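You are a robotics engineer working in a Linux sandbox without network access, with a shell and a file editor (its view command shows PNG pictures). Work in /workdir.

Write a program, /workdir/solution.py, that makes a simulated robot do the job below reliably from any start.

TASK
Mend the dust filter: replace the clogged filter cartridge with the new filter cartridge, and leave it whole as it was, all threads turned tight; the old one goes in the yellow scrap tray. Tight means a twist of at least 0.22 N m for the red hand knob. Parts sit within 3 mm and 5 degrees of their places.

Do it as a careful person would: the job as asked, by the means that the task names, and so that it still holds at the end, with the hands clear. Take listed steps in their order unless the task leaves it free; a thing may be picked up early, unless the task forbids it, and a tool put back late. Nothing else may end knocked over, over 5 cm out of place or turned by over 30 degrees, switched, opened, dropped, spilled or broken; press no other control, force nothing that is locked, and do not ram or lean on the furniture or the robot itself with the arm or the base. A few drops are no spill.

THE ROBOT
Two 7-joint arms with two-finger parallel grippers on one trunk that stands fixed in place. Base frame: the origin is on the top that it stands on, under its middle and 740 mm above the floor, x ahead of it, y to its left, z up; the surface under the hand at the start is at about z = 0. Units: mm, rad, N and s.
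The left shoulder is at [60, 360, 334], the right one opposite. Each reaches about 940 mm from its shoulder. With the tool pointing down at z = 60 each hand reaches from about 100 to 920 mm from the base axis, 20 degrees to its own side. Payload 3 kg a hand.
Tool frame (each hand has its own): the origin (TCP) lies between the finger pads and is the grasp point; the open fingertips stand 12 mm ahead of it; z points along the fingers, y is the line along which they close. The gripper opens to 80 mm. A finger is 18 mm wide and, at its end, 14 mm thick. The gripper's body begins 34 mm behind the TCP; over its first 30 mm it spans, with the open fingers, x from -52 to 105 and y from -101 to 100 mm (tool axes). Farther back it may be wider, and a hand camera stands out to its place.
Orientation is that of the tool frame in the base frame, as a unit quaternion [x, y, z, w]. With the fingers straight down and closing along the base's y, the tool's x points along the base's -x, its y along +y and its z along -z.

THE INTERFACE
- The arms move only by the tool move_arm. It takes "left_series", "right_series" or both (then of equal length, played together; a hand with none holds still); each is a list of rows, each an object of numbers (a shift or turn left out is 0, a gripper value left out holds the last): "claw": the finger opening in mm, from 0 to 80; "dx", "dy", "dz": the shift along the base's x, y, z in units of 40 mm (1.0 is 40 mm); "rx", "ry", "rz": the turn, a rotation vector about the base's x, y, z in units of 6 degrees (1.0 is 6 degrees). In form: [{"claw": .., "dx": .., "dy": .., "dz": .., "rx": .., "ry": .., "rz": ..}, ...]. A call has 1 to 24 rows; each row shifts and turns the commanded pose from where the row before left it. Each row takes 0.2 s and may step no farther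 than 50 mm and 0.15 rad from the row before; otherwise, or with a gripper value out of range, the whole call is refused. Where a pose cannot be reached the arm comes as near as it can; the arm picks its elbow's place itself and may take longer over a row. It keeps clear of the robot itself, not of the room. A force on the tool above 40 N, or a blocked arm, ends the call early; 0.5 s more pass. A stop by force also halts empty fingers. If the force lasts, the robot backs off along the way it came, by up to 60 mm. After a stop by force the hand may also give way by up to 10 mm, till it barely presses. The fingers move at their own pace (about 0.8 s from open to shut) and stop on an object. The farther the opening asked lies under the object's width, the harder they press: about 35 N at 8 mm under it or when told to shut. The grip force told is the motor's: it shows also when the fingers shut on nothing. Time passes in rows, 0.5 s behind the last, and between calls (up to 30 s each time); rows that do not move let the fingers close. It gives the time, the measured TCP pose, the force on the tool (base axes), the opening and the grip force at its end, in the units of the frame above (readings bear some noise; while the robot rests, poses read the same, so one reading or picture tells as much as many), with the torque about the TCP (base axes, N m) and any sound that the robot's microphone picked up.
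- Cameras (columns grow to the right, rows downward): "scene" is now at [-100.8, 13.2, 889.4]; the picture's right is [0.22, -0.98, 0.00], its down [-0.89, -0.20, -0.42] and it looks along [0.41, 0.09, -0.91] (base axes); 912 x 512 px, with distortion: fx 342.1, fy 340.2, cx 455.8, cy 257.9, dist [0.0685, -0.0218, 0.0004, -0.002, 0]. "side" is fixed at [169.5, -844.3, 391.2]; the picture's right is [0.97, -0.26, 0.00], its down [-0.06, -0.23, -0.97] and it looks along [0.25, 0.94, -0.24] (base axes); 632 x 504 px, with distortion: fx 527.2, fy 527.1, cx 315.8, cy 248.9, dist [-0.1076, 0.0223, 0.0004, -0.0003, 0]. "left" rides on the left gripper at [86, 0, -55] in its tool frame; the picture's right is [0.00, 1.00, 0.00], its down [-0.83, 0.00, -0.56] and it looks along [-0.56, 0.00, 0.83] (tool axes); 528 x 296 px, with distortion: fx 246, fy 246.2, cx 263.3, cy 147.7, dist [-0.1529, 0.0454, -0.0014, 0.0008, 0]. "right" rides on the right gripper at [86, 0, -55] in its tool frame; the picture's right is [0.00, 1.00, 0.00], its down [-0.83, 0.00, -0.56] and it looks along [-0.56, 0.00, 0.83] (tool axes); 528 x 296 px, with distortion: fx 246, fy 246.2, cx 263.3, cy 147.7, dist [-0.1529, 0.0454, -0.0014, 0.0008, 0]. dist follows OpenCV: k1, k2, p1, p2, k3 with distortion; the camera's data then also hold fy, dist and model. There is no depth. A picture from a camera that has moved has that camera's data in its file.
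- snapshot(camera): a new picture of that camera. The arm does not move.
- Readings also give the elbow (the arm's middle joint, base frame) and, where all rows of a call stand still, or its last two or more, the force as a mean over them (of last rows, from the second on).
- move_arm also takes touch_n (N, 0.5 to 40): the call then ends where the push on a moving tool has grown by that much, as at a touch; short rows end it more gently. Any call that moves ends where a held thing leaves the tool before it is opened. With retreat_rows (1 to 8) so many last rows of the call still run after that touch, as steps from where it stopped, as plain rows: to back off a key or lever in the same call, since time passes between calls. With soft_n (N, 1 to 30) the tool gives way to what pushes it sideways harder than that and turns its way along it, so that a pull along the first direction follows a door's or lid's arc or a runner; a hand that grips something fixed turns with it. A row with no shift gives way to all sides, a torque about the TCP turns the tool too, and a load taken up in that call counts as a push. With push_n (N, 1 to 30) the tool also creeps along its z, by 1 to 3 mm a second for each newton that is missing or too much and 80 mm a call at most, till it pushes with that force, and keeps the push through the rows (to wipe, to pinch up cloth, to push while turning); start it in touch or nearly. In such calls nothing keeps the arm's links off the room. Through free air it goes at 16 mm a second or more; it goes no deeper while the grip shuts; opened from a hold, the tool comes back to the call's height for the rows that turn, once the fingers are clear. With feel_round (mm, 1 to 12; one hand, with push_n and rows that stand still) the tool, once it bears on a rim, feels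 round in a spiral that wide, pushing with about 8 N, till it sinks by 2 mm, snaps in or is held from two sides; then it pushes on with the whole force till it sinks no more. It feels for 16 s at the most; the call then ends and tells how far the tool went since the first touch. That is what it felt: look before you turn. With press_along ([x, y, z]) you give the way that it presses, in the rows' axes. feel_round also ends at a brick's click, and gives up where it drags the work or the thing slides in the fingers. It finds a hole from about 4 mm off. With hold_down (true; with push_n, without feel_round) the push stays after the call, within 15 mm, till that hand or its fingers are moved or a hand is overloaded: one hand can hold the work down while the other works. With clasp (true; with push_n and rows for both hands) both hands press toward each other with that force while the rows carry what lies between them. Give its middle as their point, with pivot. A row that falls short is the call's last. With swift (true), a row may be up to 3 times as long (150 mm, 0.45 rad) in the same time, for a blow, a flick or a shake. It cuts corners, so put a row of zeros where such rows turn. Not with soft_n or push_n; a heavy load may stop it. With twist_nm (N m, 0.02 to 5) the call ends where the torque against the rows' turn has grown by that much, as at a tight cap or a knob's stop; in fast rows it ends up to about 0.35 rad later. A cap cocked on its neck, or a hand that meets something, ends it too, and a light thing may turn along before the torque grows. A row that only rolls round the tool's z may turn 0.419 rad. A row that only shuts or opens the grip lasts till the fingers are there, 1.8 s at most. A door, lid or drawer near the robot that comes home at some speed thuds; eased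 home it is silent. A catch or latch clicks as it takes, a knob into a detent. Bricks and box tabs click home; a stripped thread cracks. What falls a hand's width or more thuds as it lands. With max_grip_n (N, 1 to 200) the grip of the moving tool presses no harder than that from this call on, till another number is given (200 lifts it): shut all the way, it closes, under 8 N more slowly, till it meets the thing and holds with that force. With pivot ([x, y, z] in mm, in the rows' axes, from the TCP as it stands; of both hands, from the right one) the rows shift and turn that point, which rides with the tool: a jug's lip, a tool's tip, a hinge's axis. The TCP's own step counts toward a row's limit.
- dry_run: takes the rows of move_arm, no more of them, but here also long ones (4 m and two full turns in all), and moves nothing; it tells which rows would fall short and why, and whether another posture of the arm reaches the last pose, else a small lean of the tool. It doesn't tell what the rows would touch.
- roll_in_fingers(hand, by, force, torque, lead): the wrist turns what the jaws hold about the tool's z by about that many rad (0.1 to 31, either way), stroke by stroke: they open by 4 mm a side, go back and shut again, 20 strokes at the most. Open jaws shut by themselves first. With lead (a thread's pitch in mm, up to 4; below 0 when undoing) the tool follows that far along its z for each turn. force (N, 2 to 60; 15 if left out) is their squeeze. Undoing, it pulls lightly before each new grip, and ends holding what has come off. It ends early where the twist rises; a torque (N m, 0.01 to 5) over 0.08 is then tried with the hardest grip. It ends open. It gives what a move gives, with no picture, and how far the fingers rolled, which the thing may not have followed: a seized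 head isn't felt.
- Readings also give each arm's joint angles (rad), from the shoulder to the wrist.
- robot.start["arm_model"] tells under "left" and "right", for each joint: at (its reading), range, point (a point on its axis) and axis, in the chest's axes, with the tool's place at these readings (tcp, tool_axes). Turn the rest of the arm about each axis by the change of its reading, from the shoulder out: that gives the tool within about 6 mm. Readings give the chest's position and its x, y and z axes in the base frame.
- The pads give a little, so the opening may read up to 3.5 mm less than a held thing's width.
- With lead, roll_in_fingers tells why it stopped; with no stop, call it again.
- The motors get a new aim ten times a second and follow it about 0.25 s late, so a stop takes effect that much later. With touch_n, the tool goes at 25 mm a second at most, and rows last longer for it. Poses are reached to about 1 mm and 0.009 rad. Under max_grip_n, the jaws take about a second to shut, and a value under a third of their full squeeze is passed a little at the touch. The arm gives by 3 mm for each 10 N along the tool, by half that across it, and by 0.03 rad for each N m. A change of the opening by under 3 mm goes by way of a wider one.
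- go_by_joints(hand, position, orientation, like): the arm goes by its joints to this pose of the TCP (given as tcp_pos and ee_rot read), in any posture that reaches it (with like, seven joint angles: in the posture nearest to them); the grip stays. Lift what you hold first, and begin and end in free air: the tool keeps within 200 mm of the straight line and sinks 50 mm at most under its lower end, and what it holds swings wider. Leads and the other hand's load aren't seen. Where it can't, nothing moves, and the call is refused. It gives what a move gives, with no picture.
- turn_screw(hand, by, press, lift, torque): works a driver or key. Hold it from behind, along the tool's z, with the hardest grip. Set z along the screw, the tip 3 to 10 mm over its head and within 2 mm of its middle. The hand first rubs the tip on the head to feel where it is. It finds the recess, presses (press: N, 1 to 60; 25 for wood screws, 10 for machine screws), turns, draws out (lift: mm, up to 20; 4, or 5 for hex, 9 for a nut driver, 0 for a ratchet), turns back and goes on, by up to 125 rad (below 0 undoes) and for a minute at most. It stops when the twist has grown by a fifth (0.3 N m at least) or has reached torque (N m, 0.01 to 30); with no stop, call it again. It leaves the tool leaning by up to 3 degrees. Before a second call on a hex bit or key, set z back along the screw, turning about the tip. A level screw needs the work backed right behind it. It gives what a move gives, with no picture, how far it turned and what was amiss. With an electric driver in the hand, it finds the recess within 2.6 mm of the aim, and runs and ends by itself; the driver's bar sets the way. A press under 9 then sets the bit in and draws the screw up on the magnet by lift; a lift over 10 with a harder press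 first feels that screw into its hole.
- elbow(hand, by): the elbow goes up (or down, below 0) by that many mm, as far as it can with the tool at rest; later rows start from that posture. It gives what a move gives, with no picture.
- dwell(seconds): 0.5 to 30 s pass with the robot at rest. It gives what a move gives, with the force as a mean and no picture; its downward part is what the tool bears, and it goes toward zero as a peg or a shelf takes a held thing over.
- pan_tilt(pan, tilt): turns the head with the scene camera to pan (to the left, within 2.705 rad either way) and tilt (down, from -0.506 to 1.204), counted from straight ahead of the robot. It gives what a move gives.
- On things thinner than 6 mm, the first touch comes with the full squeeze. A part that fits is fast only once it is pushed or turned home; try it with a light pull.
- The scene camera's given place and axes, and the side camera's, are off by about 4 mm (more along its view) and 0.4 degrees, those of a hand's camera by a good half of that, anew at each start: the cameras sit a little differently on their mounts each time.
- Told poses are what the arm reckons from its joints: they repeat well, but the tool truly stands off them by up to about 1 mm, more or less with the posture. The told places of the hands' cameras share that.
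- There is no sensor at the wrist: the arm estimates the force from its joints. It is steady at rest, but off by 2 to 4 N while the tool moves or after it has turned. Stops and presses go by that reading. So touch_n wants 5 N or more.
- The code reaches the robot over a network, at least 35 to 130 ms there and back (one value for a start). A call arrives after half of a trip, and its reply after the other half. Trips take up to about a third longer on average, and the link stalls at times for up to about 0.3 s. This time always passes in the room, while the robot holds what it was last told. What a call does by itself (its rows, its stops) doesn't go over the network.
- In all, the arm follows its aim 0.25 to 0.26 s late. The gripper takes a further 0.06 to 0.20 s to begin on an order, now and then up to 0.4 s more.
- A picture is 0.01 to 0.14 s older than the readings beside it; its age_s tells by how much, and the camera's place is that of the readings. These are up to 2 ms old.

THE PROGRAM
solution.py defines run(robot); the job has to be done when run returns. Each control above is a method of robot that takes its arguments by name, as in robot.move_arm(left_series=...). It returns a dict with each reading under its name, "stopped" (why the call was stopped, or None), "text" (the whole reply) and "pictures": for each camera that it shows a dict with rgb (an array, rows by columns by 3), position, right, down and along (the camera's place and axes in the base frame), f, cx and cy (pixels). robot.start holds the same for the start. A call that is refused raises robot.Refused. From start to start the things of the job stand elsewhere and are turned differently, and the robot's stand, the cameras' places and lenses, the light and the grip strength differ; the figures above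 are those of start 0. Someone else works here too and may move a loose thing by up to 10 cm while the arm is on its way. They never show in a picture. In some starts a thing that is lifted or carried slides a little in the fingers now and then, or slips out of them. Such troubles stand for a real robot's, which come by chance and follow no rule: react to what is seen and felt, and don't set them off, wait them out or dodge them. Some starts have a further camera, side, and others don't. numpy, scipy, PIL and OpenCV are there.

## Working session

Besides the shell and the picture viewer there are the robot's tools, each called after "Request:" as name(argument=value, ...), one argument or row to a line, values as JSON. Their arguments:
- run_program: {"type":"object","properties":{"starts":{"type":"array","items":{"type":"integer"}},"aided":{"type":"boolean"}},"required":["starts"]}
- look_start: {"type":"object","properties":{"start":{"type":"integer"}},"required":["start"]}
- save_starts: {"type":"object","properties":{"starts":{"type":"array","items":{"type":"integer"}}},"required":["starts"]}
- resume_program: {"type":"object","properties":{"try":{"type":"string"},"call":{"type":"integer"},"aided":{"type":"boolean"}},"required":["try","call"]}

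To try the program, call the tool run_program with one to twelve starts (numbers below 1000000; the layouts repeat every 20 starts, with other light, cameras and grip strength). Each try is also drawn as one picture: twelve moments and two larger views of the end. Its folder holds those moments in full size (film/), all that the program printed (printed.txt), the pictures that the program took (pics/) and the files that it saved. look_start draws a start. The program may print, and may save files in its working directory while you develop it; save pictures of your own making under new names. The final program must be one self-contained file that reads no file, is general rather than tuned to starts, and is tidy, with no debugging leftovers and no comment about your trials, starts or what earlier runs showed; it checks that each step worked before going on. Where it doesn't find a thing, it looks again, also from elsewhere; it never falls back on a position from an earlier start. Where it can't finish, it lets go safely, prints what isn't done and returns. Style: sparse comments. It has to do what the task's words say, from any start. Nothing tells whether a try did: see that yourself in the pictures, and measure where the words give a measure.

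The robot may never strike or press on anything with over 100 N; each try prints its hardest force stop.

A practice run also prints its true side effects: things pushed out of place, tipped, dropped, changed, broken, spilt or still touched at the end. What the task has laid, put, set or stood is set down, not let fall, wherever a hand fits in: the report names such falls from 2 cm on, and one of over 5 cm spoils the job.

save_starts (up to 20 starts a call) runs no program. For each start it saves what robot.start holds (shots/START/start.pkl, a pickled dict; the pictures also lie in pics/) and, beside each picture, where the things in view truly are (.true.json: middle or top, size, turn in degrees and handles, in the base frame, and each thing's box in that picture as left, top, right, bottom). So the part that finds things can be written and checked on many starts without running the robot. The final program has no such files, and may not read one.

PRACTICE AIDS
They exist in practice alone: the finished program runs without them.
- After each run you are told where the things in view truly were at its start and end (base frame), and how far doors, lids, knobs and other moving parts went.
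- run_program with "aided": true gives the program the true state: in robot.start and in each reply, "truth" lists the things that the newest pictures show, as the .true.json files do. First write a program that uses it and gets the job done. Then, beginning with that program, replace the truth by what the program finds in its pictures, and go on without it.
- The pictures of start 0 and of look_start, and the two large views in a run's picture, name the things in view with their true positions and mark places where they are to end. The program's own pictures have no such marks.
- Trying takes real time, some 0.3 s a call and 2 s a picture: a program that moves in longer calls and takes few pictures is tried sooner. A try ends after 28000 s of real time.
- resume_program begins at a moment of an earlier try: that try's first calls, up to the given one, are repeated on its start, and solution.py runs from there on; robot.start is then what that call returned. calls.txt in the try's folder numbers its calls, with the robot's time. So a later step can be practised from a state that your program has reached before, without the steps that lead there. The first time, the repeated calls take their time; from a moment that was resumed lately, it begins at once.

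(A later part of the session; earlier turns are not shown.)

```bash
cd /workdir; cat src/a_base.py src/a_things.py src/b_arm.py
```

```text
"""Change the cartridge of the dust filter.

Lengths are in mm and angles in degrees. A tool pose is (x, y, z, yaw, lean): the fingers close
along a level line, and the hand leans from upright toward the bearing yaw, camera uppermost.
"""
import math
import pickle, traceback  # DBG
from collections import namedtuple

import cv2
import numpy as np
from scipy.optimize import least_squares, minimize
from scipy.spatial.transform import Rotation

UP = np.array([0.0, 0.0, 1.0])
SQUARE = np.array([(1, 1), (-1, 1), (-1, -1), (1, -1)])
TRAVEL_HEIGHT = 300.0
ROD_TOP, THREAD_TOP, PITCH = 165.0, 156.0, 1.25
TRAY_SIZE, TRAY_FLOOR, TRAY_RIM = np.array([150.0, 140.0]), 4.0, 35.0
TIGHT = 0.22  # N m

Place = namedtuple('Place', 'centre axes')


class Failure(Exception):
    """The job can't go on."""


class Retry(Exception):
    """A step went wrong in a way that a fresh look may mend."""


def unit_vector(v):
    v = np.asarray(v, float)
    return v / np.linalg.norm(v, axis=-1, keepdims=True)


def heading(angle):
    a = np.radians(angle)
    return np.stack([np.cos(a), np.sin(a), np.zeros_like(a)], -1)


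def bearing(v):
    return np.degrees(np.arctan2(v[..., 1], v[..., 0]))


def slant_of(axis):
    return math.degrees(math.acos(np.clip(axis[2], -1, 1)))


def wrap(angle, period=360.0):
    return (angle + period / 2) % period - period / 2


def ramp(value, zero, one):
    return np.clip((value - zero) / (one - zero), 0, 1)


def apart(a, b):
    """The distance between points as seen from above."""
    return np.linalg.norm(np.asarray(a)[..., :2] - np.asarray(b)[..., :2], axis=-1)


def turned(spin, slant=0.0, roll=0.0):
    """The axes of a body that is rolled about its own axis and slants toward the bearing spin."""
    return Rotation.from_euler('ZYZ', [spin, slant, roll], degrees=True).as_matrix()


def tool_axes(pose):
    pose = np.asarray(pose, float)
    out, lean = heading(pose[..., 3]), np.radians(pose[..., 4:5])
    return np.stack([np.sin(lean) * UP - np.cos(lean) * out, heading(pose[..., 3] + 90),
                     -np.sin(lean) * out - np.cos(lean) * UP], -1)


def raised(pose, by):
    return np.asarray(pose, float) + [0, 0, by, 0, 0]


def at_height(pose, z):
    return raised(pose, z - pose[2])


def chain(a, b, radius):
    count = max(2, math.ceil(np.linalg.norm(np.subtract(a, b)) / radius) + 1)
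    return np.c_[np.linspace(a, b, count), np.full(count, float(radius))]


def lathe(*rings, centre=0):
    """Points round a convex body, from its (radius, height) rings."""
    return np.vstack([centre + r * heading(np.arange(0, 360, 12 if r > 12 else 30)) + z * UP for r, z in rings])


class Thing:
    """Something to be found in pictures, drawn as a stack of convex bodies (colour, points).

    A stance is a (height of the centre, slant, roll) in which it can rest on the table.
    """

    def __init__(self, name, height, bodies, fallen=(), period=0):
        self.name, self.height = name, height
        self.stances = [(height / 2, 0, 0), *fallen]
        self.spins = np.arange(0, period or 1, 15)
        self.colours, solids = zip(*bodies)
        self.points = np.vstack(solids) - height / 2 * UP
        self.radius = self.points[:, 0].max()
        self.cuts = np.cumsum([0] + [len(solid) for solid in solids])
        self.levels = np.array([solid[:, 2].mean() - height / 2 for solid in solids])
        self.place = None

    def upright(self, foot, spin=0.0):
        return Place(foot + self.height / 2 * UP, turned(spin))

    def along(self, distance):
        """The point on its axis at that distance from its foot."""
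        return self.place.centre + np.multiply.outer(distance - self.height / 2, self.place.axes[:, 2])

    @property
    def spin(self):
        return bearing(self.place.axes[:, 0])

    @property
    def fallen(self):
        return slant_of(self.place.axes[:, 2]) > 9


class Part(Thing):
    """A part of the filter: gripped `grip` above its foot, which belongs `seat` above the table.

    The hand takes it at the lean `lean`, and can stand it on the table at any lean within `leans`.
    """

    def __init__(self, *looks, grip, width, seat, lean, leans, balls, mark=None):
        super().__init__(*looks)
        self.grip, self.width, self.seat, self.lean, self.leans = grip, width, seat, lean, leans
        self.opening = min(80, width + 22)
        self.balls, self.mark = np.array(balls, float), mark
        self.mounted = False

    def spheres(self, foot=None):
        levels, radii = self.balls.T
        return np.c_[self.along(levels) if foot is None else foot + np.outer(levels, UP), radii]


def make_things():
    lobes = [('red', lathe((7.5, 10.5), (7.5, 23.5), centre=14.3 * heading(a))) for a in range(0, 360, 72)]
    knob = Part('knob', 24,
                [('red', lathe((17.3, 10), (17.3, 24))), ('red', lathe((10.5, 0), (10.5, 10))), *lobes,
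                 (None, lathe((4.5, 0))), (None, lathe((6.2, 24)))],
                [(16, 44, 36), (19, 90, 36), (12, 180, 0)], 72,
                grip=16, width=41, seat=148, lean=0, leans=(-22, 45), balls=[(14, 23)],
                mark=Thing('brass ring', 24, [('not red', lathe((6.2, 24)))]))
    collar = ('dark', lathe((19.2, 92), (19.2, 108)))
    bowl = Part('bowl', 108, [('glass', lathe((39, 0), (39, 85), (28, 92))), collar], [(40, 90, 0)],
                grip=108, width=39.6, seat=40, lean=30, leans=(-35, 60),
                balls=[(22, 44), (62, 45), (96, 23)], mark=Thing('collar', 108, [collar]))
    old, new = (Part(name, 75,
                     [(caps, lathe((28, 67), (28, 75))), (caps, lathe((28, 0), (28, 8))),
                      (None, lathe((26, 8), (26, 67))), (None, lathe((14, 0))), (None, lathe((14, 75)))],
                     [(28, 90, 0)], grip=64, width=55, seat=40, lean=55, leans=(-35, 70),
                     balls=[(18, 32), (38, 30), (57, 32)])
                for name, caps in (('clogged cartridge', 'brown'), ('new cartridge', 'orange')))
    box = np.array([(*corner, z) for corner in SQUARE * TRAY_SIZE / 2 for z in (0, TRAY_RIM)])
    return knob, bowl, old, new, Thing('tray', TRAY_RIM, [('yellow', box)], period=180)


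class Arm:
    """Kinematics of one arm, for many poses at once."""

    BODY = np.array([(0, y, -62, 32) for y in (-72, -36, 0, 36, 72)]
                    + [(-25, 0, -62, 28), (86, 0, -58, 25), (60, 0, -95, 25),
                       (-45, 0, -41, 7), (98, 0, -41, 7),
                       (0, 0, -120, 48), (0, 0, -170, 52), (0, 0, -230, 58)], float)

    def __init__(self, name, start):
        model = start['arm_model'][name]
        chest, frame = np.array(start['chest position']), np.array(start['chest axes'])
        self.name = name
        self.home = np.array(model['at'])
        self.low, self.high = np.array(model['range']).T
        self.low[5] = -0.3  # short of the wrist's flip
        self.points = np.array(model['point']) @ frame + chest
        self.axes = unit_vector(np.array(model['axis']) @ frame)
        self.tcp = np.array(model['tcp']) @ frame + chest
        self.tool = (np.array(model['tool_axes']) @ frame).T
        self.shoulder = self.points[1]
        self.side = np.sign(self.shoulder[1])

    def forward(self, q):
        turn, shift = np.tile(np.eye(3), (len(q), 1, 1)), np.zeros((len(q), 3))
        points, axes = [], []
        for i, (point, axis) in enumerate(zip(self.points, self.axes)):
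            points.append(turn @ point + shift)
            axes.append(turn @ axis)
            turn = turn @ Rotation.from_rotvec(np.outer(q[:, i] - self.home[i], axis)).as_matrix()
            shift = points[-1] - turn @ point
        return turn @ self.tcp + shift, turn @ self.tool, np.stack(points, 1), np.stack(axes, 1)

    def solve(self, poses):
        """Elbow-up joint angles for the poses, and how far (rad) each stays inside the limits."""
        poses = np.atleast_2d(poses)
        goal = tool_axes(poses)
        wrist = poses[:, :3] - 230 * goal[:, :, 2]
        swing = bearing(wrist - self.shoulder) - bearing(self.tcp - self.shoulder)
        roll = poses[:, 3] - (bearing(self.tool[:, 1]) - 90) - swing
        q = np.tile(self.home, (len(poses), 1))
        q[:, 0] += np.radians(swing) * self.axes[0, 2]
        q[:, 6] += np.radians(roll) * self.axes[6, 2]
        for _ in range(30):
            q = np.clip(q, self.low, self.high)
            tcp, axes, points, joints = self.forward(q)
            twist = Rotation.from_matrix(goal @ axes.transpose(0, 2, 1)).as_rotvec()
            error = np.c_[(poses[:, :3] - tcp) / 300, twist]
            jac_t = np.concatenate([np.cross(joints, tcp[:, None] - points) / 300, joints], 2)
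            jac = jac_t.transpose(0, 2, 1)
            inverse = jac_t @ np.linalg.inv(jac @ jac_t + 1e-3 * np.eye(6))
            wish = np.zeros_like(q)
            wish[:, 2] = -0.3 * q[:, 2]
            step = wish + (inverse @ (error[..., None] - jac @ wish[..., None]))[..., 0]
            q = q + step * np.minimum(1, 0.35 / (np.abs(step).max(1, keepdims=True) + 1e-9))
        margin = np.minimum(q - self.low, self.high - q).min(1)
        return q, np.where(np.linalg.norm(error, axis=1) < 0.01, margin, -1.0)

    def hand_spheres(self, tcp, axes, gap):
        fingers = [(0, s * (gap / 2 + 7 + wide), z, 9 + wide)
                   for s in (-1, 1) for z, wide in ((3, 0), (-10, 2), (-24, 4))]
        local = np.vstack([self.BODY, fingers])
        centres = tcp[:, None] + local[:, :3] @ axes.transpose(0, 2, 1)
        return np.dstack([centres, np.broadcast_to(local[:, 3], centres.shape[:2])])

    def spheres(self, q, gap):
        """Spheres that cover the arm from the elbow on."""
        tcp, axes, points, _ = self.forward(np.atleast_2d(q))
        share = np.linspace(0, 1, 6)[:, None]
        centres = points[:, 3:4] * (1 - share) + points[:, 4:5] * share
        forearm = np.dstack([centres, np.full(centres.shape[:2], 68.0)])
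        return np.concatenate([self.hand_spheres(tcp, axes, gap), forearm], 1)


class Hand:
    """Moves one arm and keeps its readings, and the part that it carries."""

    CAMERA = np.array([86, 0, -55])

    def __init__(self, robot, name):
        self.robot, self.name = robot, name
        self.arm = Arm(name, robot.start)
        self.camera_error = np.zeros(6)
        self.aim = np.zeros(5)
        self.note(robot.start)
        self.aim_here()
        self.rest = np.array([330, 380 * self.arm.side, 400, 0, 34])
        self.rest_spheres = self.arm.spheres(self.arm.solve(self.rest)[0], 80)[0]
        self.load = self.held_at = None
        self.barred = []

    def note(self, reply):
        def read(key):
            return np.array(reply[f'{self.name}_{key}'], float)
        self.axes = Rotation.from_quat(read('ee_rot')).as_matrix()
        yaw = self.aim[3] + wrap(bearing(self.axes[:, 1]) - 90 - self.aim[3])
        lean = math.degrees(math.atan2(-self.axes[:, 2] @ heading(yaw), -self.axes[2, 2]))
        self.pose = np.r_[read('tcp_pos'), yaw, lean]
        self.joints, self.force = read('joint angles'), read('wrist_force')
        self.gap, self.twist = float(read('finger_gap')), read('ft_torque')[2]
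        self.time = reply['time']  # DBG

    def aim_here(self):
        self.aim, self.aim_axes = self.pose.copy(), self.axes

    def rows(self, goal, step=45):
        """Rows along the straight way from the last aim to the goal."""
        change = goal - self.aim
        pure_roll = (np.allclose(self.aim_axes[:, 2], -UP, atol=1e-3)
                     and np.allclose(change[[0, 1, 4]], 0) and abs(change[2]) < 1.5)
        turn = math.hypot(change[3], change[4]) / (23 if pure_roll else 7.5)
        count = max(1, math.ceil(np.linalg.norm(change[:3]) / step), math.ceil(turn))
        axes = tool_axes(np.linspace(self.aim, goal, count + 1))
        axes[0] = self.aim_axes
        turns = Rotation.from_matrix(axes[1:] @ axes[:-1].transpose(0, 2, 1)).as_rotvec(degrees=True)
        self.aim, self.aim_axes = goal, axes[-1]
        return [dict(zip(('dx', 'dy', 'dz', 'rx', 'ry', 'rz'), map(float, np.r_[change[:3] / count / 40, w / 6])))
                for w in turns]

    def play(self, rows, **options):
        """Run rows. False if they were stopped or the load was lost."""
        for i in range(0, len(rows), 24):
            reply = self.robot.move_arm(**{f'{self.name}_series': rows[i:i + 24]}, **options)
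            self.note(reply)
            log(self, reply, options)  # DBG
            if reply['stopped'] or self.lost_load():
                self.aim_here()
                return False
        return True

    def lost_load(self):
        return self.load is not None and self.gap < 10

    def move(self, *goals, step=45, claw=None, still=0, **options):
        rows = [row for goal in goals for row in self.rows(np.array(goal, float), step)]
        if claw is not None:
            rows[0]['claw'] = float(claw)
        return self.play(rows + [{}] * still, **options)

    def go(self, *goals, **options):
        """Move through free air, and insist on getting there."""
        done = self.move(*goals, **options)
        if self.lost_load():
            raise Retry(f'the {self.load.name} slipped out of the fingers')
        miss = np.abs(self.pose - goals[-1])
        if not done or miss[:3].max() > 6 or miss[3:].max() > 4:
            self.aim_here()
            if done:
                self.barred.append(goals[-1])
            raise Retry(f'the {self.name} hand did not get through')
        miss = self.pose[:3] - self.aim[:3]
        self.aim = self.aim + np.r_[miss - np.clip(miss, -1, 1), 0, 0]

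    def feel(self, goal, force, expected=0.0):
        """Creep down toward the goal till something pushes back. True if nothing did.

        A touch that comes more than `expected` above the goal counts only if it comes twice.
        """
        for _ in range(4):
            before = self.pose
            done = self.move(goal, step=20, touch_n=force)
            if self.lost_load():
                raise Retry(f'the {self.load.name} slipped out of the fingers')
            if done or self.pose[2] < goal[2] + expected or before[2] - self.pose[2] < 3:
                break
        return done

    def settle(self, goal):
        """Take out the arm's small standing error at the goal."""
        for _ in range(4):
            miss = goal[:3] - self.pose[:3]
            if np.linalg.norm(miss[:2]) < 0.5 and abs(miss[2]) < 1.2:
                break
            self.go(self.aim + np.r_[miss / 2, 0, 0])

    def grip(self, opening, **options):
        self.load = None
        self.play([{'claw': float(opening)}], **options)

    def take(self, part):
        self.load, self.held_at = part, self.to_tool(part.place)

    @staticmethod
    def lowest(lean):
        """The least height of the TCP at which the hand clears the table."""
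        across, along = math.sin(math.radians(lean)), math.cos(math.radians(lean))
        return 2 + max(9 * abs(across) + 12 * along, 52 * across - 34 * along, -105 * across - 34 * along)

    def swing(self, goal, joints):
        """Go to the goal joint by joint, into the given posture. False if that is refused."""
        try:
            reply = self.robot.go_by_joints(
                hand=self.name, position=goal[:3].tolist(), like=joints.tolist(),
                orientation=Rotation.from_matrix(tool_axes(goal)).as_quat().tolist())
        except self.robot.Refused as why:  # DBGAS
            note('   refused', why)  # DBG
            return False
        self.aim = goal.copy()
        self.note(reply)
        self.aim_here()
        log(self, reply, {'swing': np.round(self.joints - joints, 1).tolist()})  # DBG
        return True

    def look(self):
        picture = snapshot(self.robot, self.name, self)  # DBG
        return View(picture, self)  # DBG
        return View(self.robot.snapshot(camera=self.name)['pictures'][self.name], self)  # FINAL

    def to_tool(self, place):
        return Place((place.centre - self.pose[:3]) @ self.axes, self.axes.T @ place.axes)

    def from_tool(self, place):
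        return Place(self.pose[:3] + self.axes @ place.centre, self.axes @ place.axes)
```

```bash
cd /workdir; cat src/c_cam.py src/d_vision.py src/e_plan.py
```

```text
class View:
    """A picture with its lens and pose, and how much each pixel has of each colour."""

    FINGER = [(x, y, z) for x in (-11, 11) for y, z in ((0, 13), (16, 13), (0, -14), (6, -40), (42, -40))]

    def __init__(self, picture, hand=None):
        self.told = (np.array(picture['position'], float),
                     np.array([picture['right'], picture['down'], picture['along']], float))
        self.focal = np.array([picture['f'], picture.get('fy', picture['f'])], float)
        self.centre = np.array([picture['cx'], picture['cy']], float)
        self.dist = np.array(picture.get('dist', [0] * 5), float)
        self.correct(hand.camera_error if hand else np.zeros(6))
        self.shades = self.split_colours(np.asarray(picture['rgb'], np.float32))
        self.open = np.ones(self.shades['red'].shape, np.float32)
        for side in (-1, 1) if hand else ():
            finger = (self.FINGER + np.array([0, hand.gap / 2, 0])) * (1, side, 1)
            fill(self.open, self.pixels(hand.pose[:3] + finger @ hand.axes.T), 0)

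    @staticmethod
    def split_colours(rgb):
        bright = rgb.max(2)
        grey = (np.ptp(rgb, axis=2) < 0.25 * bright) & (bright >= np.median(bright))
        white = np.float32(rgb[grey].mean(0) if grey.any() else bright.mean())
        hue, saturation, value = cv2.split(cv2.cvtColor(rgb / white, cv2.COLOR_RGB2HSV))

        def near(wanted, width):
            return ramp(np.abs(wrap(hue - wanted)), width + 4, width - 4)
        caps = near(22, 11) * ramp(value, 0.12, 0.25)
        soft = cv2.GaussianBlur(rgb / white, None, 1.0) + 0.01
        tint = 1 - 2 * soft[..., 2] / (soft[..., 0] + soft[..., 1])
        glass = ramp(tint, 0.01, 0.06) * ramp(cv2.dilate(tint, np.ones((5, 5))), 0.35, 0.2)
        red = near(-4, 16) * ramp(saturation, 0.15, 0.4)
        return {'red': red, 'not red': 1 - red, 'glass': glass,
                'orange': caps * ramp(saturation, 0.3, 0.65),
                'brown': caps * ramp(saturation, 0.15, 0.4),
                'yellow': near(46, 12) * ramp(saturation, 0.3, 0.6),
                'dark': ramp(np.log(value + 0.01), -0.2, -1.6) * ramp(saturation, 0.5, 0.25)}

    def correct(self, error):
        """Take the camera to sit shifted (mm) and turned (degrees) in its own axes."""
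        origin, frame = self.told
        self.origin = origin + error[:3] @ frame
        self.frame = Rotation.from_rotvec(error[3:], degrees=True).as_matrix() @ frame

    def pixels(self, points):
        q = (points - self.origin) @ self.frame.T
        depth = np.maximum(q[..., 2], 1.0)
        x, y = np.clip(q[..., 0] / depth, -2, 2), np.clip(q[..., 1] / depth, -2, 2)
        k1, k2, p1, p2, k3 = self.dist
        r = np.minimum(x * x + y * y, 3.0)
        gain = 1 + r * (k1 + r * (k2 + r * k3))
        bent = [x * gain + 2 * p1 * x * y + p2 * (r + 2 * x * x), y * gain + p1 * (r + 2 * y * y) + 2 * p2 * x * y]
        return np.stack(bent, -1) * self.focal + self.centre

    def sample(self, image, points):
        """The image's values at a grid of points."""
        return cv2.remap(image, self.pixels(points).astype(np.float32), None, cv2.INTER_LINEAR)

    def match(self, thing, place):
        """How well the thing's colours fill their outlines and end there, and how much of that is in view."""
        centre, axes = place
        pixels = self.pixels(centre + thing.points @ axes.T)
        blur = int(np.clip(14 * self.focal[0] / np.linalg.norm(centre - self.origin), 7, 21)) | 1
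        low, high = np.int32(pixels.min(0)) - blur, np.int32(pixels.max(0)) + blur
        start, end = np.maximum(low, 0), np.minimum(high, self.open.shape[::-1])
        if (end <= start).any() or (high - low).max() > 450:
            return 0.0, 0.0
        window, patch = (np.s_[a[1]:b[1], a[0]:b[0]] for a, b in ((start, end), (start - low, end - low)))
        order = np.argsort(-np.abs(thing.levels - (self.origin - centre) @ axes[:, 2]))
        results = []
        for colour in set(thing.colours) - {None}:
            drawn = np.zeros(3 * (high - low)[::-1], np.float32)
            for i in order:
                fill(drawn, 3 * (pixels[thing.cuts[i]:thing.cuts[i + 1]] - low) + 1, thing.colours[i] == colour)
            drawn = cv2.resize(drawn, tuple(high - low), interpolation=cv2.INTER_AREA)
            edge = drawn - cv2.blur(drawn, (blur, blur))
            inner, outer = (np.maximum(sign * edge[patch], 0) * self.open[window] for sign in (1, -1))
            inside, around = ((band * self.shades[colour][window]).sum() / (band.sum() + 1) for band in (inner, outer))
            results.append((inside - around, 2 * min(inner.sum(), outer.sum()) / (np.abs(edge).sum() + 1)))
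        return np.mean(results, 0)


def fill(image, pixels, value):
    cv2.fillConvexPoly(image, cv2.convexHull(np.int32(np.round(pixels * 16))), float(value), cv2.LINE_8, 4)


SHIFT, SPIN, HEIGHT, TILT = (0, 1), (5,), (2,), (3, 4)


def likeness(thing, place, views):
    """How well the views, by how much they show of it, bear out the thing at this place (0 to 1)."""
    contrast, share = np.array([view.match(thing, place) for view in views]).T
    return contrast @ share / max(share.sum(), 0.5)


def refine(thing, place, views, free, reach=5.0):
    """The place nearby that fits best, moving only in the `free` ways, and its likeness."""
    steps = np.eye(6)[list(free)] * reach * (1, 1, 1, 3, 3, 3)

    def moved(x):
        change = x @ steps
        return Place(place.centre + change[:3], Rotation.from_rotvec(change[3:], degrees=True).as_matrix() @ place.axes)

    x = np.zeros(len(free))
    for size in (1.0, 0.25):
        simplex = x + size * np.vstack([np.zeros(len(x)), np.eye(len(x))])
        best = minimize(lambda x: -likeness(thing, moved(x), views), x, method='Nelder-Mead',
                        options=dict(initial_simplex=simplex, xatol=0.02, fatol=1e-3, maxfev=40 * len(x)))
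        x = best.x
    return moved(x), -best.fun


def best_of(fits):
    return max(fits, key=lambda fit: fit[1], default=(None, 0.0))


def best_fit(thing, seeds, views, free=SHIFT + SPIN):
    seeds = sorted(seeds, key=lambda place: -likeness(thing, place, views))
    return best_of(refine(thing, seed, views, free) for seed in seeds[:3])


def spread(points, distance):
    around = np.vstack([np.zeros(3), distance * heading(np.arange(0, 360, 60))])
    return (np.reshape(points, (-1, 1, 3)) + around).reshape(-1, 3)


def seeds_near(thing, place):
    return [Place(centre, turned(spin) @ place.axes) for centre in spread(place.centre, 8) for spin in thing.spins]


def seeds_by_colour(thing, views, stance, allowed):
    """Places in this stance round the allowed spots where the views show most of the thing's colour."""
    (z, slant, roll), lift = stance, thing.levels[0]
    x, y = np.meshgrid(np.arange(-200, 720, 5.0), np.arange(-620, 621, 5.0))
    grid = np.dstack([x, y, np.full_like(x, z + lift * math.cos(math.radians(slant)))])
    colour = sum(view.sample(view.shades[thing.colours[0]] * view.open, grid) for view in views)
    colour /= np.maximum(sum(view.sample(view.open, grid) for view in views), 1)
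    fine, coarse = (cv2.GaussianBlur(colour, None, size * thing.radius / 5) for size in (0.6, 1.4))
    blob = fine - coarse
    found = (blob == cv2.dilate(blob, np.ones((7, 7)))) & (blob > 0.02) & allowed(grid)
    spots = spread(grid[found][np.argsort(-blob[found])[:3]], 0.35 * thing.radius)
    turns = [turned(spin, slant, roll) for spin in (range(0, 360, 30) if slant % 180 else thing.spins)]
    return [Place(spot - lift * axes[:, 2], axes) for spot in spots for axes in turns]


def pinpoint(part, place, view):
    """The place of an upright part, made exact by its sharpest feature."""
    if part.mark is None or slant_of(place.axes[:, 2]) > 9:
        return place
    exact, fit = refine(part.mark, place, [view], SHIFT, 1.0)
    return exact if fit > 0.25 and apart(exact.centre, place.centre) < 4 else place


def calibrate(top, sightings):
    """The knob's top and each hand's camera error, from the pixels where the hands saw that top."""
    def misses(x):
        found = [x[:3] / (10, 10, 0.6)]
        for error, seen in zip(x[3:].reshape(-1, 6), sightings):
            found.append(error / (2, 2, 2, 0.25, 0.25, 0.25))
            for view, pixel in seen:
                view.correct(error)
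                found.append((view.pixels(top + x[:3]) - pixel) / 0.5)
        return np.concatenate(found)

    x = least_squares(misses, np.zeros(3 + 6 * len(sightings)), loss='soft_l1', f_scale=3).x
    return top + x[:3], x[3:].reshape(-1, 6)


class Bench:
    """What stands where, and the choice of poses and ways that keep clear of it."""

    def __init__(self, hands):
        self.hands = hands
        *self.parts, self.tray = make_things()
        self.unit = None

    def in_tray(self, points, margin=0.0):
        centre, axes = self.tray.place
        return np.all(np.abs((points - centre) @ axes)[..., :2] < TRAY_SIZE / 2 + margin, -1)

    def obstacles(self, hand, skip=None, at_unit=False):
        """Spheres round everything but the hand's own arm, the part `skip` and, if so, the unit's axis."""
        u = self.unit
        found = [[(0, 0, 22, 52), (45, 0, 75, 35)], chain((0, 0, 80), (-105, 0, 880), 32)]
        for s in (-1, 1):
            hose = u + np.array([(0, 0, 22), (0, s * 100, 22), (35, s * 135, 20), (135, s * 135, 12)])
            found += [chain(a, b, 16) for a, b in zip(hose, hose[1:])]
            found += [chain(u + (s * 42, -55, 0), u + (s * 42, 55, 0), 9),
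                      chain(u + (-42, s * 55, 0), u + (42, s * 55, 0), 9)]
        found.append(np.c_[u + 28 * heading(np.arange(0, 360, 30)) + 22 * UP, np.full(12, 22)])
        if self.tray.place is not None:
            centre, axes = self.tray.place
            corners = centre + np.c_[SQUARE * TRAY_SIZE / 2, np.full(4, 6)] @ axes.T
            found += [chain(a, b, 12) for a, b in zip(corners, np.roll(corners, 1, 0))]
        for other in self.hands:
            found.append(chain(other.arm.shoulder * (0.7, 1, 0.1), other.arm.shoulder, 90))
            if other is not hand:
                found += [other.rest_spheres + (0, 0, 0, 20), [(*other.arm.shoulder, 155)]]
        if not at_unit:
            found.append(chain(u + 45 * UP, u + (ROD_TOP - 6) * UP, 8))
        found += [p.spheres() for p in self.parts
                  if p is not skip and p.place is not None and not (at_unit and p.mounted)]
        return np.vstack(found)

    def clearance(self, spheres, obstacles, table=True):
        """Least room (mm) round each set of spheres: to obstacles, leaflet, walls and table."""
        centres, radii = spheres[..., :3], spheres[..., 3]
        squares = (centres ** 2).sum(-1)[..., None] - 2 * centres @ obstacles[:, :3].T + (obstacles[:, :3] ** 2).sum(1)
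        room = (np.sqrt(np.maximum(squares, 0)) - obstacles[:, 3]).min(-1)
        x, y, z = np.moveaxis(centres - self.unit, -1, 0)
        leaflet = np.maximum((140 + 0.72 * z - x) / 1.23, z - 265)
        room = np.minimum.reduce([room, leaflet, 390 - x, 600 - y])
        if table:
            room = np.minimum(room, np.where(z > radii, 3 * (z - radii) + 20 + radii, z))
        return (room - radii).min(-1)

    def rate(self, hand, point, lean, obstacles, yaws=None, gap=80):
        """Poses of the hand round a point, and how good each is (below 0: no good)."""
        if yaws is None:
            yaws = bearing(point - hand.arm.shoulder) + np.arange(-210, 211, 10.0)
        poses = np.array([(*point, yaw, tilt) for tilt in np.atleast_1d(lean) for yaw in yaws], float)
        over = poses.copy()
        over[:, 2] = max(point[2], TRAVEL_HEIGHT)
        q, margin = hand.arm.solve(np.vstack([poses, over]))
        room = self.clearance(hand.arm.spheres(q, gap), obstacles).reshape(2, -1).min(0)
        margin = np.minimum(margin, 2.0 - np.abs(q[:, 4])).reshape(2, -1).min(0)
        ease = np.minimum(np.minimum(room / 45, margin / 0.55), 1)
        for spot in hand.barred:
            margin[(apart(poses, spot) < 50) & (np.abs(poses[:, 3] - spot[3]) < 25)] = -1
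        stretch = max(apart(point, hand.arm.shoulder) - 450, 0)
        score = (ease + 0.002 * np.minimum(room, 80) + 0.1 * margin) / (1 + stretch / 350)
        return poses, np.where((room > 2) & (margin > 0.1), score, -1.0)

    def lookouts(self, hand, point):
        """Up to three poses at the point, turned well apart, to look at what is below."""
        best, obstacles = [], self.obstacles(hand)
        for lean in (0, 25, 50):
            poses, score = self.rate(hand, point, lean, obstacles)
            good = poses[score > 0.3]
            if len(good) > 1.3 * len(best):
                best = good
        return [best[i] for i in np.unique(np.clip(len(best) // 2 + np.array([-8, 0, 8]), 0, len(best) - 1))
                if len(best)]

    def route(self, hand, start, end):
        """The lowest clear way for the hand's load, as poses from above start to above end."""
        part, shoulder = hand.load, hand.arm.shoulder
        at_unit = part.mounted or min(apart(p, self.unit) for p in (start, end)) < 12
        obstacles = self.obstacles(hand, part, at_unit)
        count = 2 + int(max(apart(start, end) / 28, np.linalg.norm((end - start)[3:]) / 7))
        way = np.linspace(start, end, count)
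        reach = np.linspace(apart(start, shoulder), apart(end, shoulder), count)
        swing = np.linspace(*(bearing(p[:3] - shoulder) for p in (start, end)), count)
        way[:, :2] = (shoulder + reach[:, None] * heading(swing))[:, :2]
        levels, radii = part.balls.T
        held = hand.held_at.centre + np.outer(levels - part.height / 2, hand.held_at.axes[:, 2])
        lowest = max(start[2] + 15, end[2] + 20, ROD_TOP + 22 + part.grip if at_unit else 0)
        best = None
        for height in np.arange(min(lowest, TRAVEL_HEIGHT + 20), TRAVEL_HEIGHT + 40, 15):
            way[:, 2] = height
            load = np.dstack([way[:, None, :3] + held @ tool_axes(way).transpose(0, 2, 1), np.tile(radii, (count, 1))])
            room = np.minimum(self.clearance(hand.arm.spheres(hand.arm.solve(way)[0], part.width), obstacles),
                              self.clearance(load, obstacles, table=False)).min()
            if room > 18:
                return way
            if best is None or room > best[0]:
                best = room, way.copy()
        if best[0] < -5:
            hand.barred.append(end)
            raise Retry(f'there is no clear way for the {part.name}')
        return best[1]

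    def free_spots(self, part, hand, near, keep_clear=()):
        """Places on the table where the part could stand, the best first."""
        x, y = np.meshgrid(np.arange(-260, 130, 20.0), np.arange(-380, 381, 20.0))
        spots = self.unit + np.c_[x.ravel(), y.ravel(), np.zeros(x.size)]
        reach = apart(spots, hand.arm.shoulder)
        least = max(340 - 200 * math.sin(math.radians(part.lean)), 210)
        spots = spots[(reach > least) & (reach < 640) & (spots[:, 0] > 40) & ~self.in_tray(spots)]
        obstacles = np.vstack([self.obstacles(hand, part), *keep_clear])
        room = self.clearance(np.array([part.spheres(spot) for spot in spots]), obstacles, table=False)
        cost = apart(spots, near) - 5 * np.minimum(room, 60)
        return [spots[i] for i in np.argsort(cost) if room[i] > 10]
```

```bash
cd /workdir; sed -n 1,330p src/f_job.py
```

```text
class Job:
    OUTLOOKS = ((330, 200, 34), (330, 380, 34), (400, 280, 10), (260, 170, 45))  # x, y, lean

    def __init__(self, robot):
        self.robot = robot
        self.hands = (Hand(robot, 'right'), Hand(robot, 'left'))
        self.bench = Bench(self.hands)
        self.knob, self.bowl, self.old, self.new = self.bench.parts
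        self.turner, self.stroke_yaw = None, 0.0
        self.in_doubt = []

    def steps(self):
        return [('find the filter', self.find_filter),
                ('find the tray and the new cartridge', self.find_the_rest),
                ('take the knob off', self.take_knob_off),
                ('take the bowl off', self.take_bowl_off),
                ('put the clogged cartridge in the tray', self.scrap_old),
                ('fit the new cartridge', lambda: self.fit(self.new)),
                ('put the bowl back', lambda: self.fit(self.bowl)),
                ('screw the knob on and tighten it', self.put_knob_on),
                ('clear the hands', lambda: self.take_turn(None))]

    # Trying again

    def persist(self, step, tries=10):
        for attempt in range(tries):
            try:
                if attempt:
                    self.back_off()
                    while self.in_doubt:
                        self.search(self.in_doubt[-1])
                        self.in_doubt.pop()
                step()
                self.in_doubt = []
                return
            except (Retry, self.robot.Refused) as trouble:
                print(f'Trying again: {trouble}.')
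                note('RETRY', trouble, self.hands[0].time, self.hands[1].time)  # DBG
        raise Failure('it went wrong too often')

    def back_off(self):
        """Stand what is still held on the table, let go and raise the hands."""
        for hand in self.hands:
            hand.aim_here()
            if hand.load:
                hand.play([{}] * 3)
            if hand.load and not hand.lost_load():
                self.put_down(hand, self.parking(hand.load, hand, hand.pose[4], hand.pose, hand.pose[3]))
            if hand.pose[2] < TRAVEL_HEIGHT - 5 or hand.gap < 75:
                hand.grip(min(hand.gap + 22, 80), max_grip_n=200)
                hand.go(at_height(hand.aim, max(hand.aim[2], TRAVEL_HEIGHT)), step=20)

    def give_up(self):
        for _ in range(3):
            try:
                self.back_off()
                self.take_turn(None)
                return
            except (Retry, Failure, self.robot.Refused):
                for hand in self.hands:
                    hand.aim_here()
                    if hand.load and not hand.lost_load():
                        hand.move(at_height(hand.aim, 15), touch_n=7)
                        hand.grip(80)

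    # Moving about

    def travel(self, hand, goal):
        """Bring the empty hand to the goal, by way of the travel height unless it is close by."""
        bench, change = self.bench, np.abs(goal - hand.pose)

        def clear(joints):
            return bench.clearance(hand.arm.spheres(joints, 80), bench.obstacles(hand)).min() > 8

        level = max(goal[2], hand.aim[2])
        close = change[:2].max() < 45 and change[3] < 100 and change[4] < 2
        if bench.unit is None or close and clear(hand.arm.solve(
                np.linspace(at_height(hand.aim, level), at_height(goal, level), 8))[0]):
            if level > hand.aim[2]:
                hand.go(at_height(hand.aim, level))
        else:
            if hand.pose[2] < TRAVEL_HEIGHT - 5:
                hand.go(at_height(hand.aim, TRAVEL_HEIGHT))
            over = at_height(goal, max(goal[2], TRAVEL_HEIGHT))
            for stop in (hand.rest - (0, 120 * hand.arm.side, 0, 0, 0), over):
                joints = hand.arm.solve([stop, over])[0]
                if stop is over or not clear(np.linspace(hand.joints, joints[1], 20)):
                    if stop is not over: note('   via hub')  # DBG
                    if not (clear(np.linspace(hand.joints, joints[0], 20)) and hand.swing(stop, joints[0])):
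                        note('   no swing')  # DBG
                        hand.go(stop, step=25)
        hand.go(at_height(goal, hand.aim[2]), goal, step=35, claw=80)

    def take_turn(self, hand):
        for other in self.hands:
            if other is not hand and np.abs(other.pose - other.rest).max() > 15:
                self.travel(other, other.rest)

    # Looking

    def look_round(self, x, y, lean):
        views = []
        for hand in sorted(self.hands, key=lambda hand: hand.pose[1] * hand.arm.side):
            self.travel(hand, np.array([x, y * hand.arm.side, 400, 0, lean]))
            DBG['tag'] = 'survey'  # DBG
            views.append(hand.look())
        return views

    def sight(self, thing, views, allowed):
        """The likeliest of the thing's allowed places, on the table or on the rod."""
        unit = self.bench.unit
        twin = {self.old: self.new, self.new: self.old}.get(thing)

        def on_table(points):
            x, _, z = np.moveaxis(points - unit, -1, 0)
            fine = allowed(points) & (apart(points, unit) > 45) & (x < 150 + 0.72 * z)
            if twin and twin.place is not None:
                fine &= apart(points, twin.place.centre) > 45
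            return fine

        groups = [seeds_by_colour(thing, views, stance, on_table) for stance in thing.stances]
        if isinstance(thing, Part) and allowed(unit) and not (twin and twin.mounted):
            groups.append([thing.upright(unit + (thing.seat + lift) * UP, spin)
                           for lift in (0, 8, 16) for spin in thing.spins])
        return best_of(best_fit(thing, seeds, views) for seeds in groups)

    def search(self, thing):
        """Look over the table for the thing, and have a close look at whatever is like it."""
        wrong = []
        for outlook in self.OUTLOOKS:
            views = self.look_round(*outlook)
            for _ in range(3):
                place, fit = self.sight(thing, views, lambda p: np.all([apart(p, w) > 30 for w in wrong], 0))
                note('  sighted', thing.name, describe(thing, place, fit))  # DBG
                if fit < 0.12:
                    break
                thing.place = place
                if fit > 0.3 if thing is self.bench.tray else self.inspect(thing):
                    return
                wrong.append(place.centre)
        raise Failure(f'the {thing.name} is not to be seen')

    def inspect(self, part):
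        """Look at the part from several sides to learn how it lies. False if it isn't there."""
        rough = part.place
        choices = [(hand, poses) for rise in (70, 140) for hand in self.hands
                   for poses in [self.bench.lookouts(hand, rough.centre + (part.height / 2 + rise) * UP)] if poses]
        if not choices:
            return False
        hand, poses = max(choices, key=lambda choice: min(np.ptp(choice[1], axis=0)[3], 120))
        self.take_turn(hand)
        views = []
        for pose in poses:
            self.travel(hand, pose)
            DBG['tag'] = 'inspect ' + part.name  # DBG
            views.append(hand.look())
        place, fit = best_of([best_fit(part, seeds_near(part, rough), views),
                              self.sight(part, views, lambda points: apart(points, rough.centre) < 80)])
        note('  stance', part.name, describe(part, place, fit))  # DBG
        askew, better = refine(part, place, views, SHIFT + HEIGHT + TILT + SPIN)
        note('  askew', part.name, describe(part, askew, better))  # DBG
        if better > fit + 0.06:
            place, fit = askew, better
        if part in (self.old, self.new) and place.axes[2, 2] < 0:
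            place = Place(place.centre, place.axes * (1, -1, -1))
        part.place = place
        part.mounted = apart(place.centre, self.bench.unit) < 35 and place.centre[2] > 60
        return fit > 0.28

    def locate(self, part, view):
        """Bring the part's place up to date from a close view."""
        place, fit = best_fit(part, seeds_near(part, part.place), [view])
        note('  locate', part.name, describe(part, place, fit))  # DBG
        if fit < 0.25 or fit < 0.7 and self.sight(part, [view], lambda p: apart(p, place.centre) < 120)[1] > fit + 0.1:
            raise Retry(f'the {part.name} is not as it was left')
        part.place = pinpoint(part, place, view)
        note('  pinpoint', part.name, describe(part, part.place, fit))  # DBG

    def find_filter(self):
        """Find the filter by its knob, and true up both hands' cameras on that."""
        knob, bench = self.knob, self.bench
        for outlook in self.OUTLOOKS:
            views = self.look_round(*outlook)
            stance = (knob.seat + knob.height / 2, 0, 0)
            place, fit = best_fit(knob, seeds_by_colour(knob, views, stance, lambda points: True), views)
            note('  knob', describe(knob, place, fit))  # DBG
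            if fit > 0.2:
                break
        else:
            raise Failure('the filter is not to be seen')
        self.set_unit(place.centre)
        self.choose_turner()
        hands, sightings = sorted(self.hands, key=lambda hand: hand is self.turner), []
        for hand in hands:
            self.take_turn(hand)
            hand.camera_error = np.zeros(6)
            sightings.append([])
            for i, pose in enumerate(bench.lookouts(hand, bench.unit + 207 * UP)[::-1]):
                self.travel(hand, raised(pose, 0 if i else 35))
                DBG['tag'] = 'calib'  # DBG
                view = hand.look()
                seen, fit = best_fit(knob, seeds_near(knob, place), [view])
                note('  calib', describe(knob, seen, fit))  # DBG
                if fit > 0.45:
                    sightings[-1].append((view, view.pixels(pinpoint(knob, seen, view).centre + knob.height / 2 * UP)))
        if len(sightings[-1]) < 3:
            raise Retry('the knob is not where it seemed to be')
        top, errors = calibrate(place.centre + knob.height / 2 * UP, sightings)
        for hand, error in zip(hands, errors):
            hand.camera_error = error
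        self.set_unit(top)
        note('  unit', describe(self.bowl, self.bowl.place, 1), np.round(errors, 1).tolist(), self.turner.name, self.stroke_yaw)  # DBG
        self.first_views = views

    def set_unit(self, point):
        self.bench.unit = point * (1, 1, 0)
        for part in (self.knob, self.bowl, self.old):
            part.place, part.mounted = part.upright(self.bench.unit + part.seat * UP), True

    def find_the_rest(self):
        for thing in (self.bench.tray, self.new):
            thing.place, fit = self.sight(thing, self.first_views, lambda points: True)
            note('  first', thing.name, describe(thing, thing.place, fit))  # DBG
            if fit < 0.25 or thing.fallen:
                self.search(thing)

    # Choosing grasps

    def grasps(self, part, hand, lean):
        obstacles = self.bench.obstacles(hand, part, part.mounted)
        point, yaws = part.along(part.grip), None
        if part is self.knob:
            radial = bearing(point - hand.arm.shoulder)
            yaws = radial + wrap(part.spin - radial, 36) + np.arange(-216, 217, 36.0)
        return self.bench.rate(hand, point, lean, obstacles, yaws, part.opening)

    def plan(self, part, foot, hands, end_yaw=None):
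        """The best hand, grasp and end pose to stand the part with its foot there, or None."""
        best = (0, None)
        for hand in hands:
            obstacles = self.bench.obstacles(hand, part, apart(foot, self.bench.unit) < 12)
            starts, first = self.grasps(part, hand, part.lean)
            ends, second = self.bench.rate(hand, foot + part.grip * UP, part.lean, obstacles, end_yaw, part.opening)
            both = np.minimum.outer(first, second)
            score = 2 * both + np.add.outer(first, second) - np.abs(np.subtract.outer(starts[:, 3], ends[:, 3])) / 900
            score = np.where(both > 0, np.maximum(score, 0.01), -1)
            i, j = np.unravel_index(score.argmax(), score.shape)
            if score[i, j] > best[0]:
                best = score[i, j], (hand, starts[i], ends[j])
        note('  plan', part.name, round(best[0], 2), best[1] and (best[1][0].name, np.round(best[1][1]).tolist(), np.round(best[1][2]).tolist()))  # DBG
        return best[1]

    def any_grasp(self, part):
        """The easiest hand and grasp for the upright part, and the lean to set it down with; or None."""
        best = (0, None)
        for hand in self.hands:
            poses, score = self.grasps(part, hand, [part.lean, 0, 30, min(55, part.leans[1] - 5)])
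            score[poses[:, 4] == part.lean] *= 1.5
            score *= 1.5 if hand is self.turner else 1
            if score.max() > best[0]:
                best = score.max(), (hand, poses[score.argmax()], poses[score.argmax(), 4])
        return best[1]

    def righting_grasp(self, part):
        """The hand and grasp that turn the fallen part most nearly upright, and the lean that does it; or None."""
        best = (-np.inf, None)
        for way in (1, -1) if part in (self.old, self.new) else (1,):
            axis = way * part.place.axes[:, 2]
            slant, point = slant_of(axis), part.place.centre + (part.grip - part.height / 2) * axis
            point[2] = max(point[2], 17)
            low, high = part.leans[0], part.leans[1] + (17 if slant > 135 else 0)
            for hand in self.hands:
                radial = bearing(point - hand.arm.shoulder)
                first, period = (part.spin, 36) if slant > 165 else (bearing(axis), 180)
                yaws = radial + wrap(first - radial, period) + np.arange(-180, 181, period)
                obstacles = self.bench.obstacles(hand, part, part.mounted)
                poses, scores = self.bench.rate(hand, point, np.arange(-40, 61, 5), obstacles, yaws, part.opening)
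                for pose, score in zip(poses, scores):
                    toward = pose[4] > 10 if slant > 165 else heading(pose[3]) @ axis > 0
                    upright = pose[4] + (-slant if toward else slant)
                    lean = np.clip(upright, low, high)
                    worth = min(score, 0.8) - max(abs(upright - lean) - 8, 0) / 25 - abs(lean - 15) / 300
                    if score > 0 and worth > best[0] and (part is not self.bowl or abs(upright) < 70):
                        best = worth, (hand, pose, lean)
        note('  righting', part.name, round(best[0], 2), best[1] and (best[1][0].name, np.round(best[1][1]).tolist(), best[1][2]))  # DBG
        return best[1]

    def room_needed(self):
        """Spheres round the hands as they will stand to change the cartridge."""
        needed, bench = [], self.bench
        place, self.bowl.place = self.bowl.place, None
        for part, foot in ((self.old, bench.tray.along(TRAY_FLOOR)), (self.new, bench.unit + self.new.seat * UP)):
            plan = self.plan(part, foot, self.hands)
            if plan:
                needed += list(plan[0].arm.spheres(plan[0].arm.solve(np.array(plan[1:]))[0], 80))
        self.bowl.place = place
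        return needed

    def parking(self, part, hand, lean, near, yaw):
        """A pose that stands the part on a free spot, from which it can be fitted later."""
        keep_clear = self.room_needed() if part is self.bowl and not self.new.mounted else []
        taker = self.turner if part in (self.knob, self.bowl) else hand
        obstacles = self.bench.obstacles(hand, part)
        height = max(part.grip, hand.lowest(lean) + 2)
        best = (0, None)
        for rank, spot in enumerate(self.bench.free_spots(part, taker, near, keep_clear)[:40]):
            poses, score = self.bench.rate(hand, spot + height * UP, lean, obstacles, gap=part.opening)
            score = np.where(score > 0, score + 0.2 - np.abs(poses[:, 3] - yaw) / 2000, -1)
            if score.max() > best[0]:
                best = score.max(), poses[score.argmax()]
            if best[0] > 1.0 - 0.015 * rank:
                break
        if best[1] is None:
            raise Failure(f'there is no room to set the {part.name} down')
        note('  parking', part.name, round(best[0], 2), np.round(best[1]).tolist())  # DBG
        return best[1]

    # Picking and placing

    def approach(self, part, choose):
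        """Stand a hand over the part and look; returns the choice (hand, grasp, ...) for where it then is."""
        self.in_doubt = [part]
        for _ in range(4):
            choice = choose()
            if choice is None:
                raise Failure(f'no hand gets at the {part.name}')
            hand, pose, rest = choice
            self.take_turn(hand)
            lookout = raised(pose, 30 if part is self.knob else 50)
            lookout[:3] -= 25 * tool_axes(pose)[:, 2]
```

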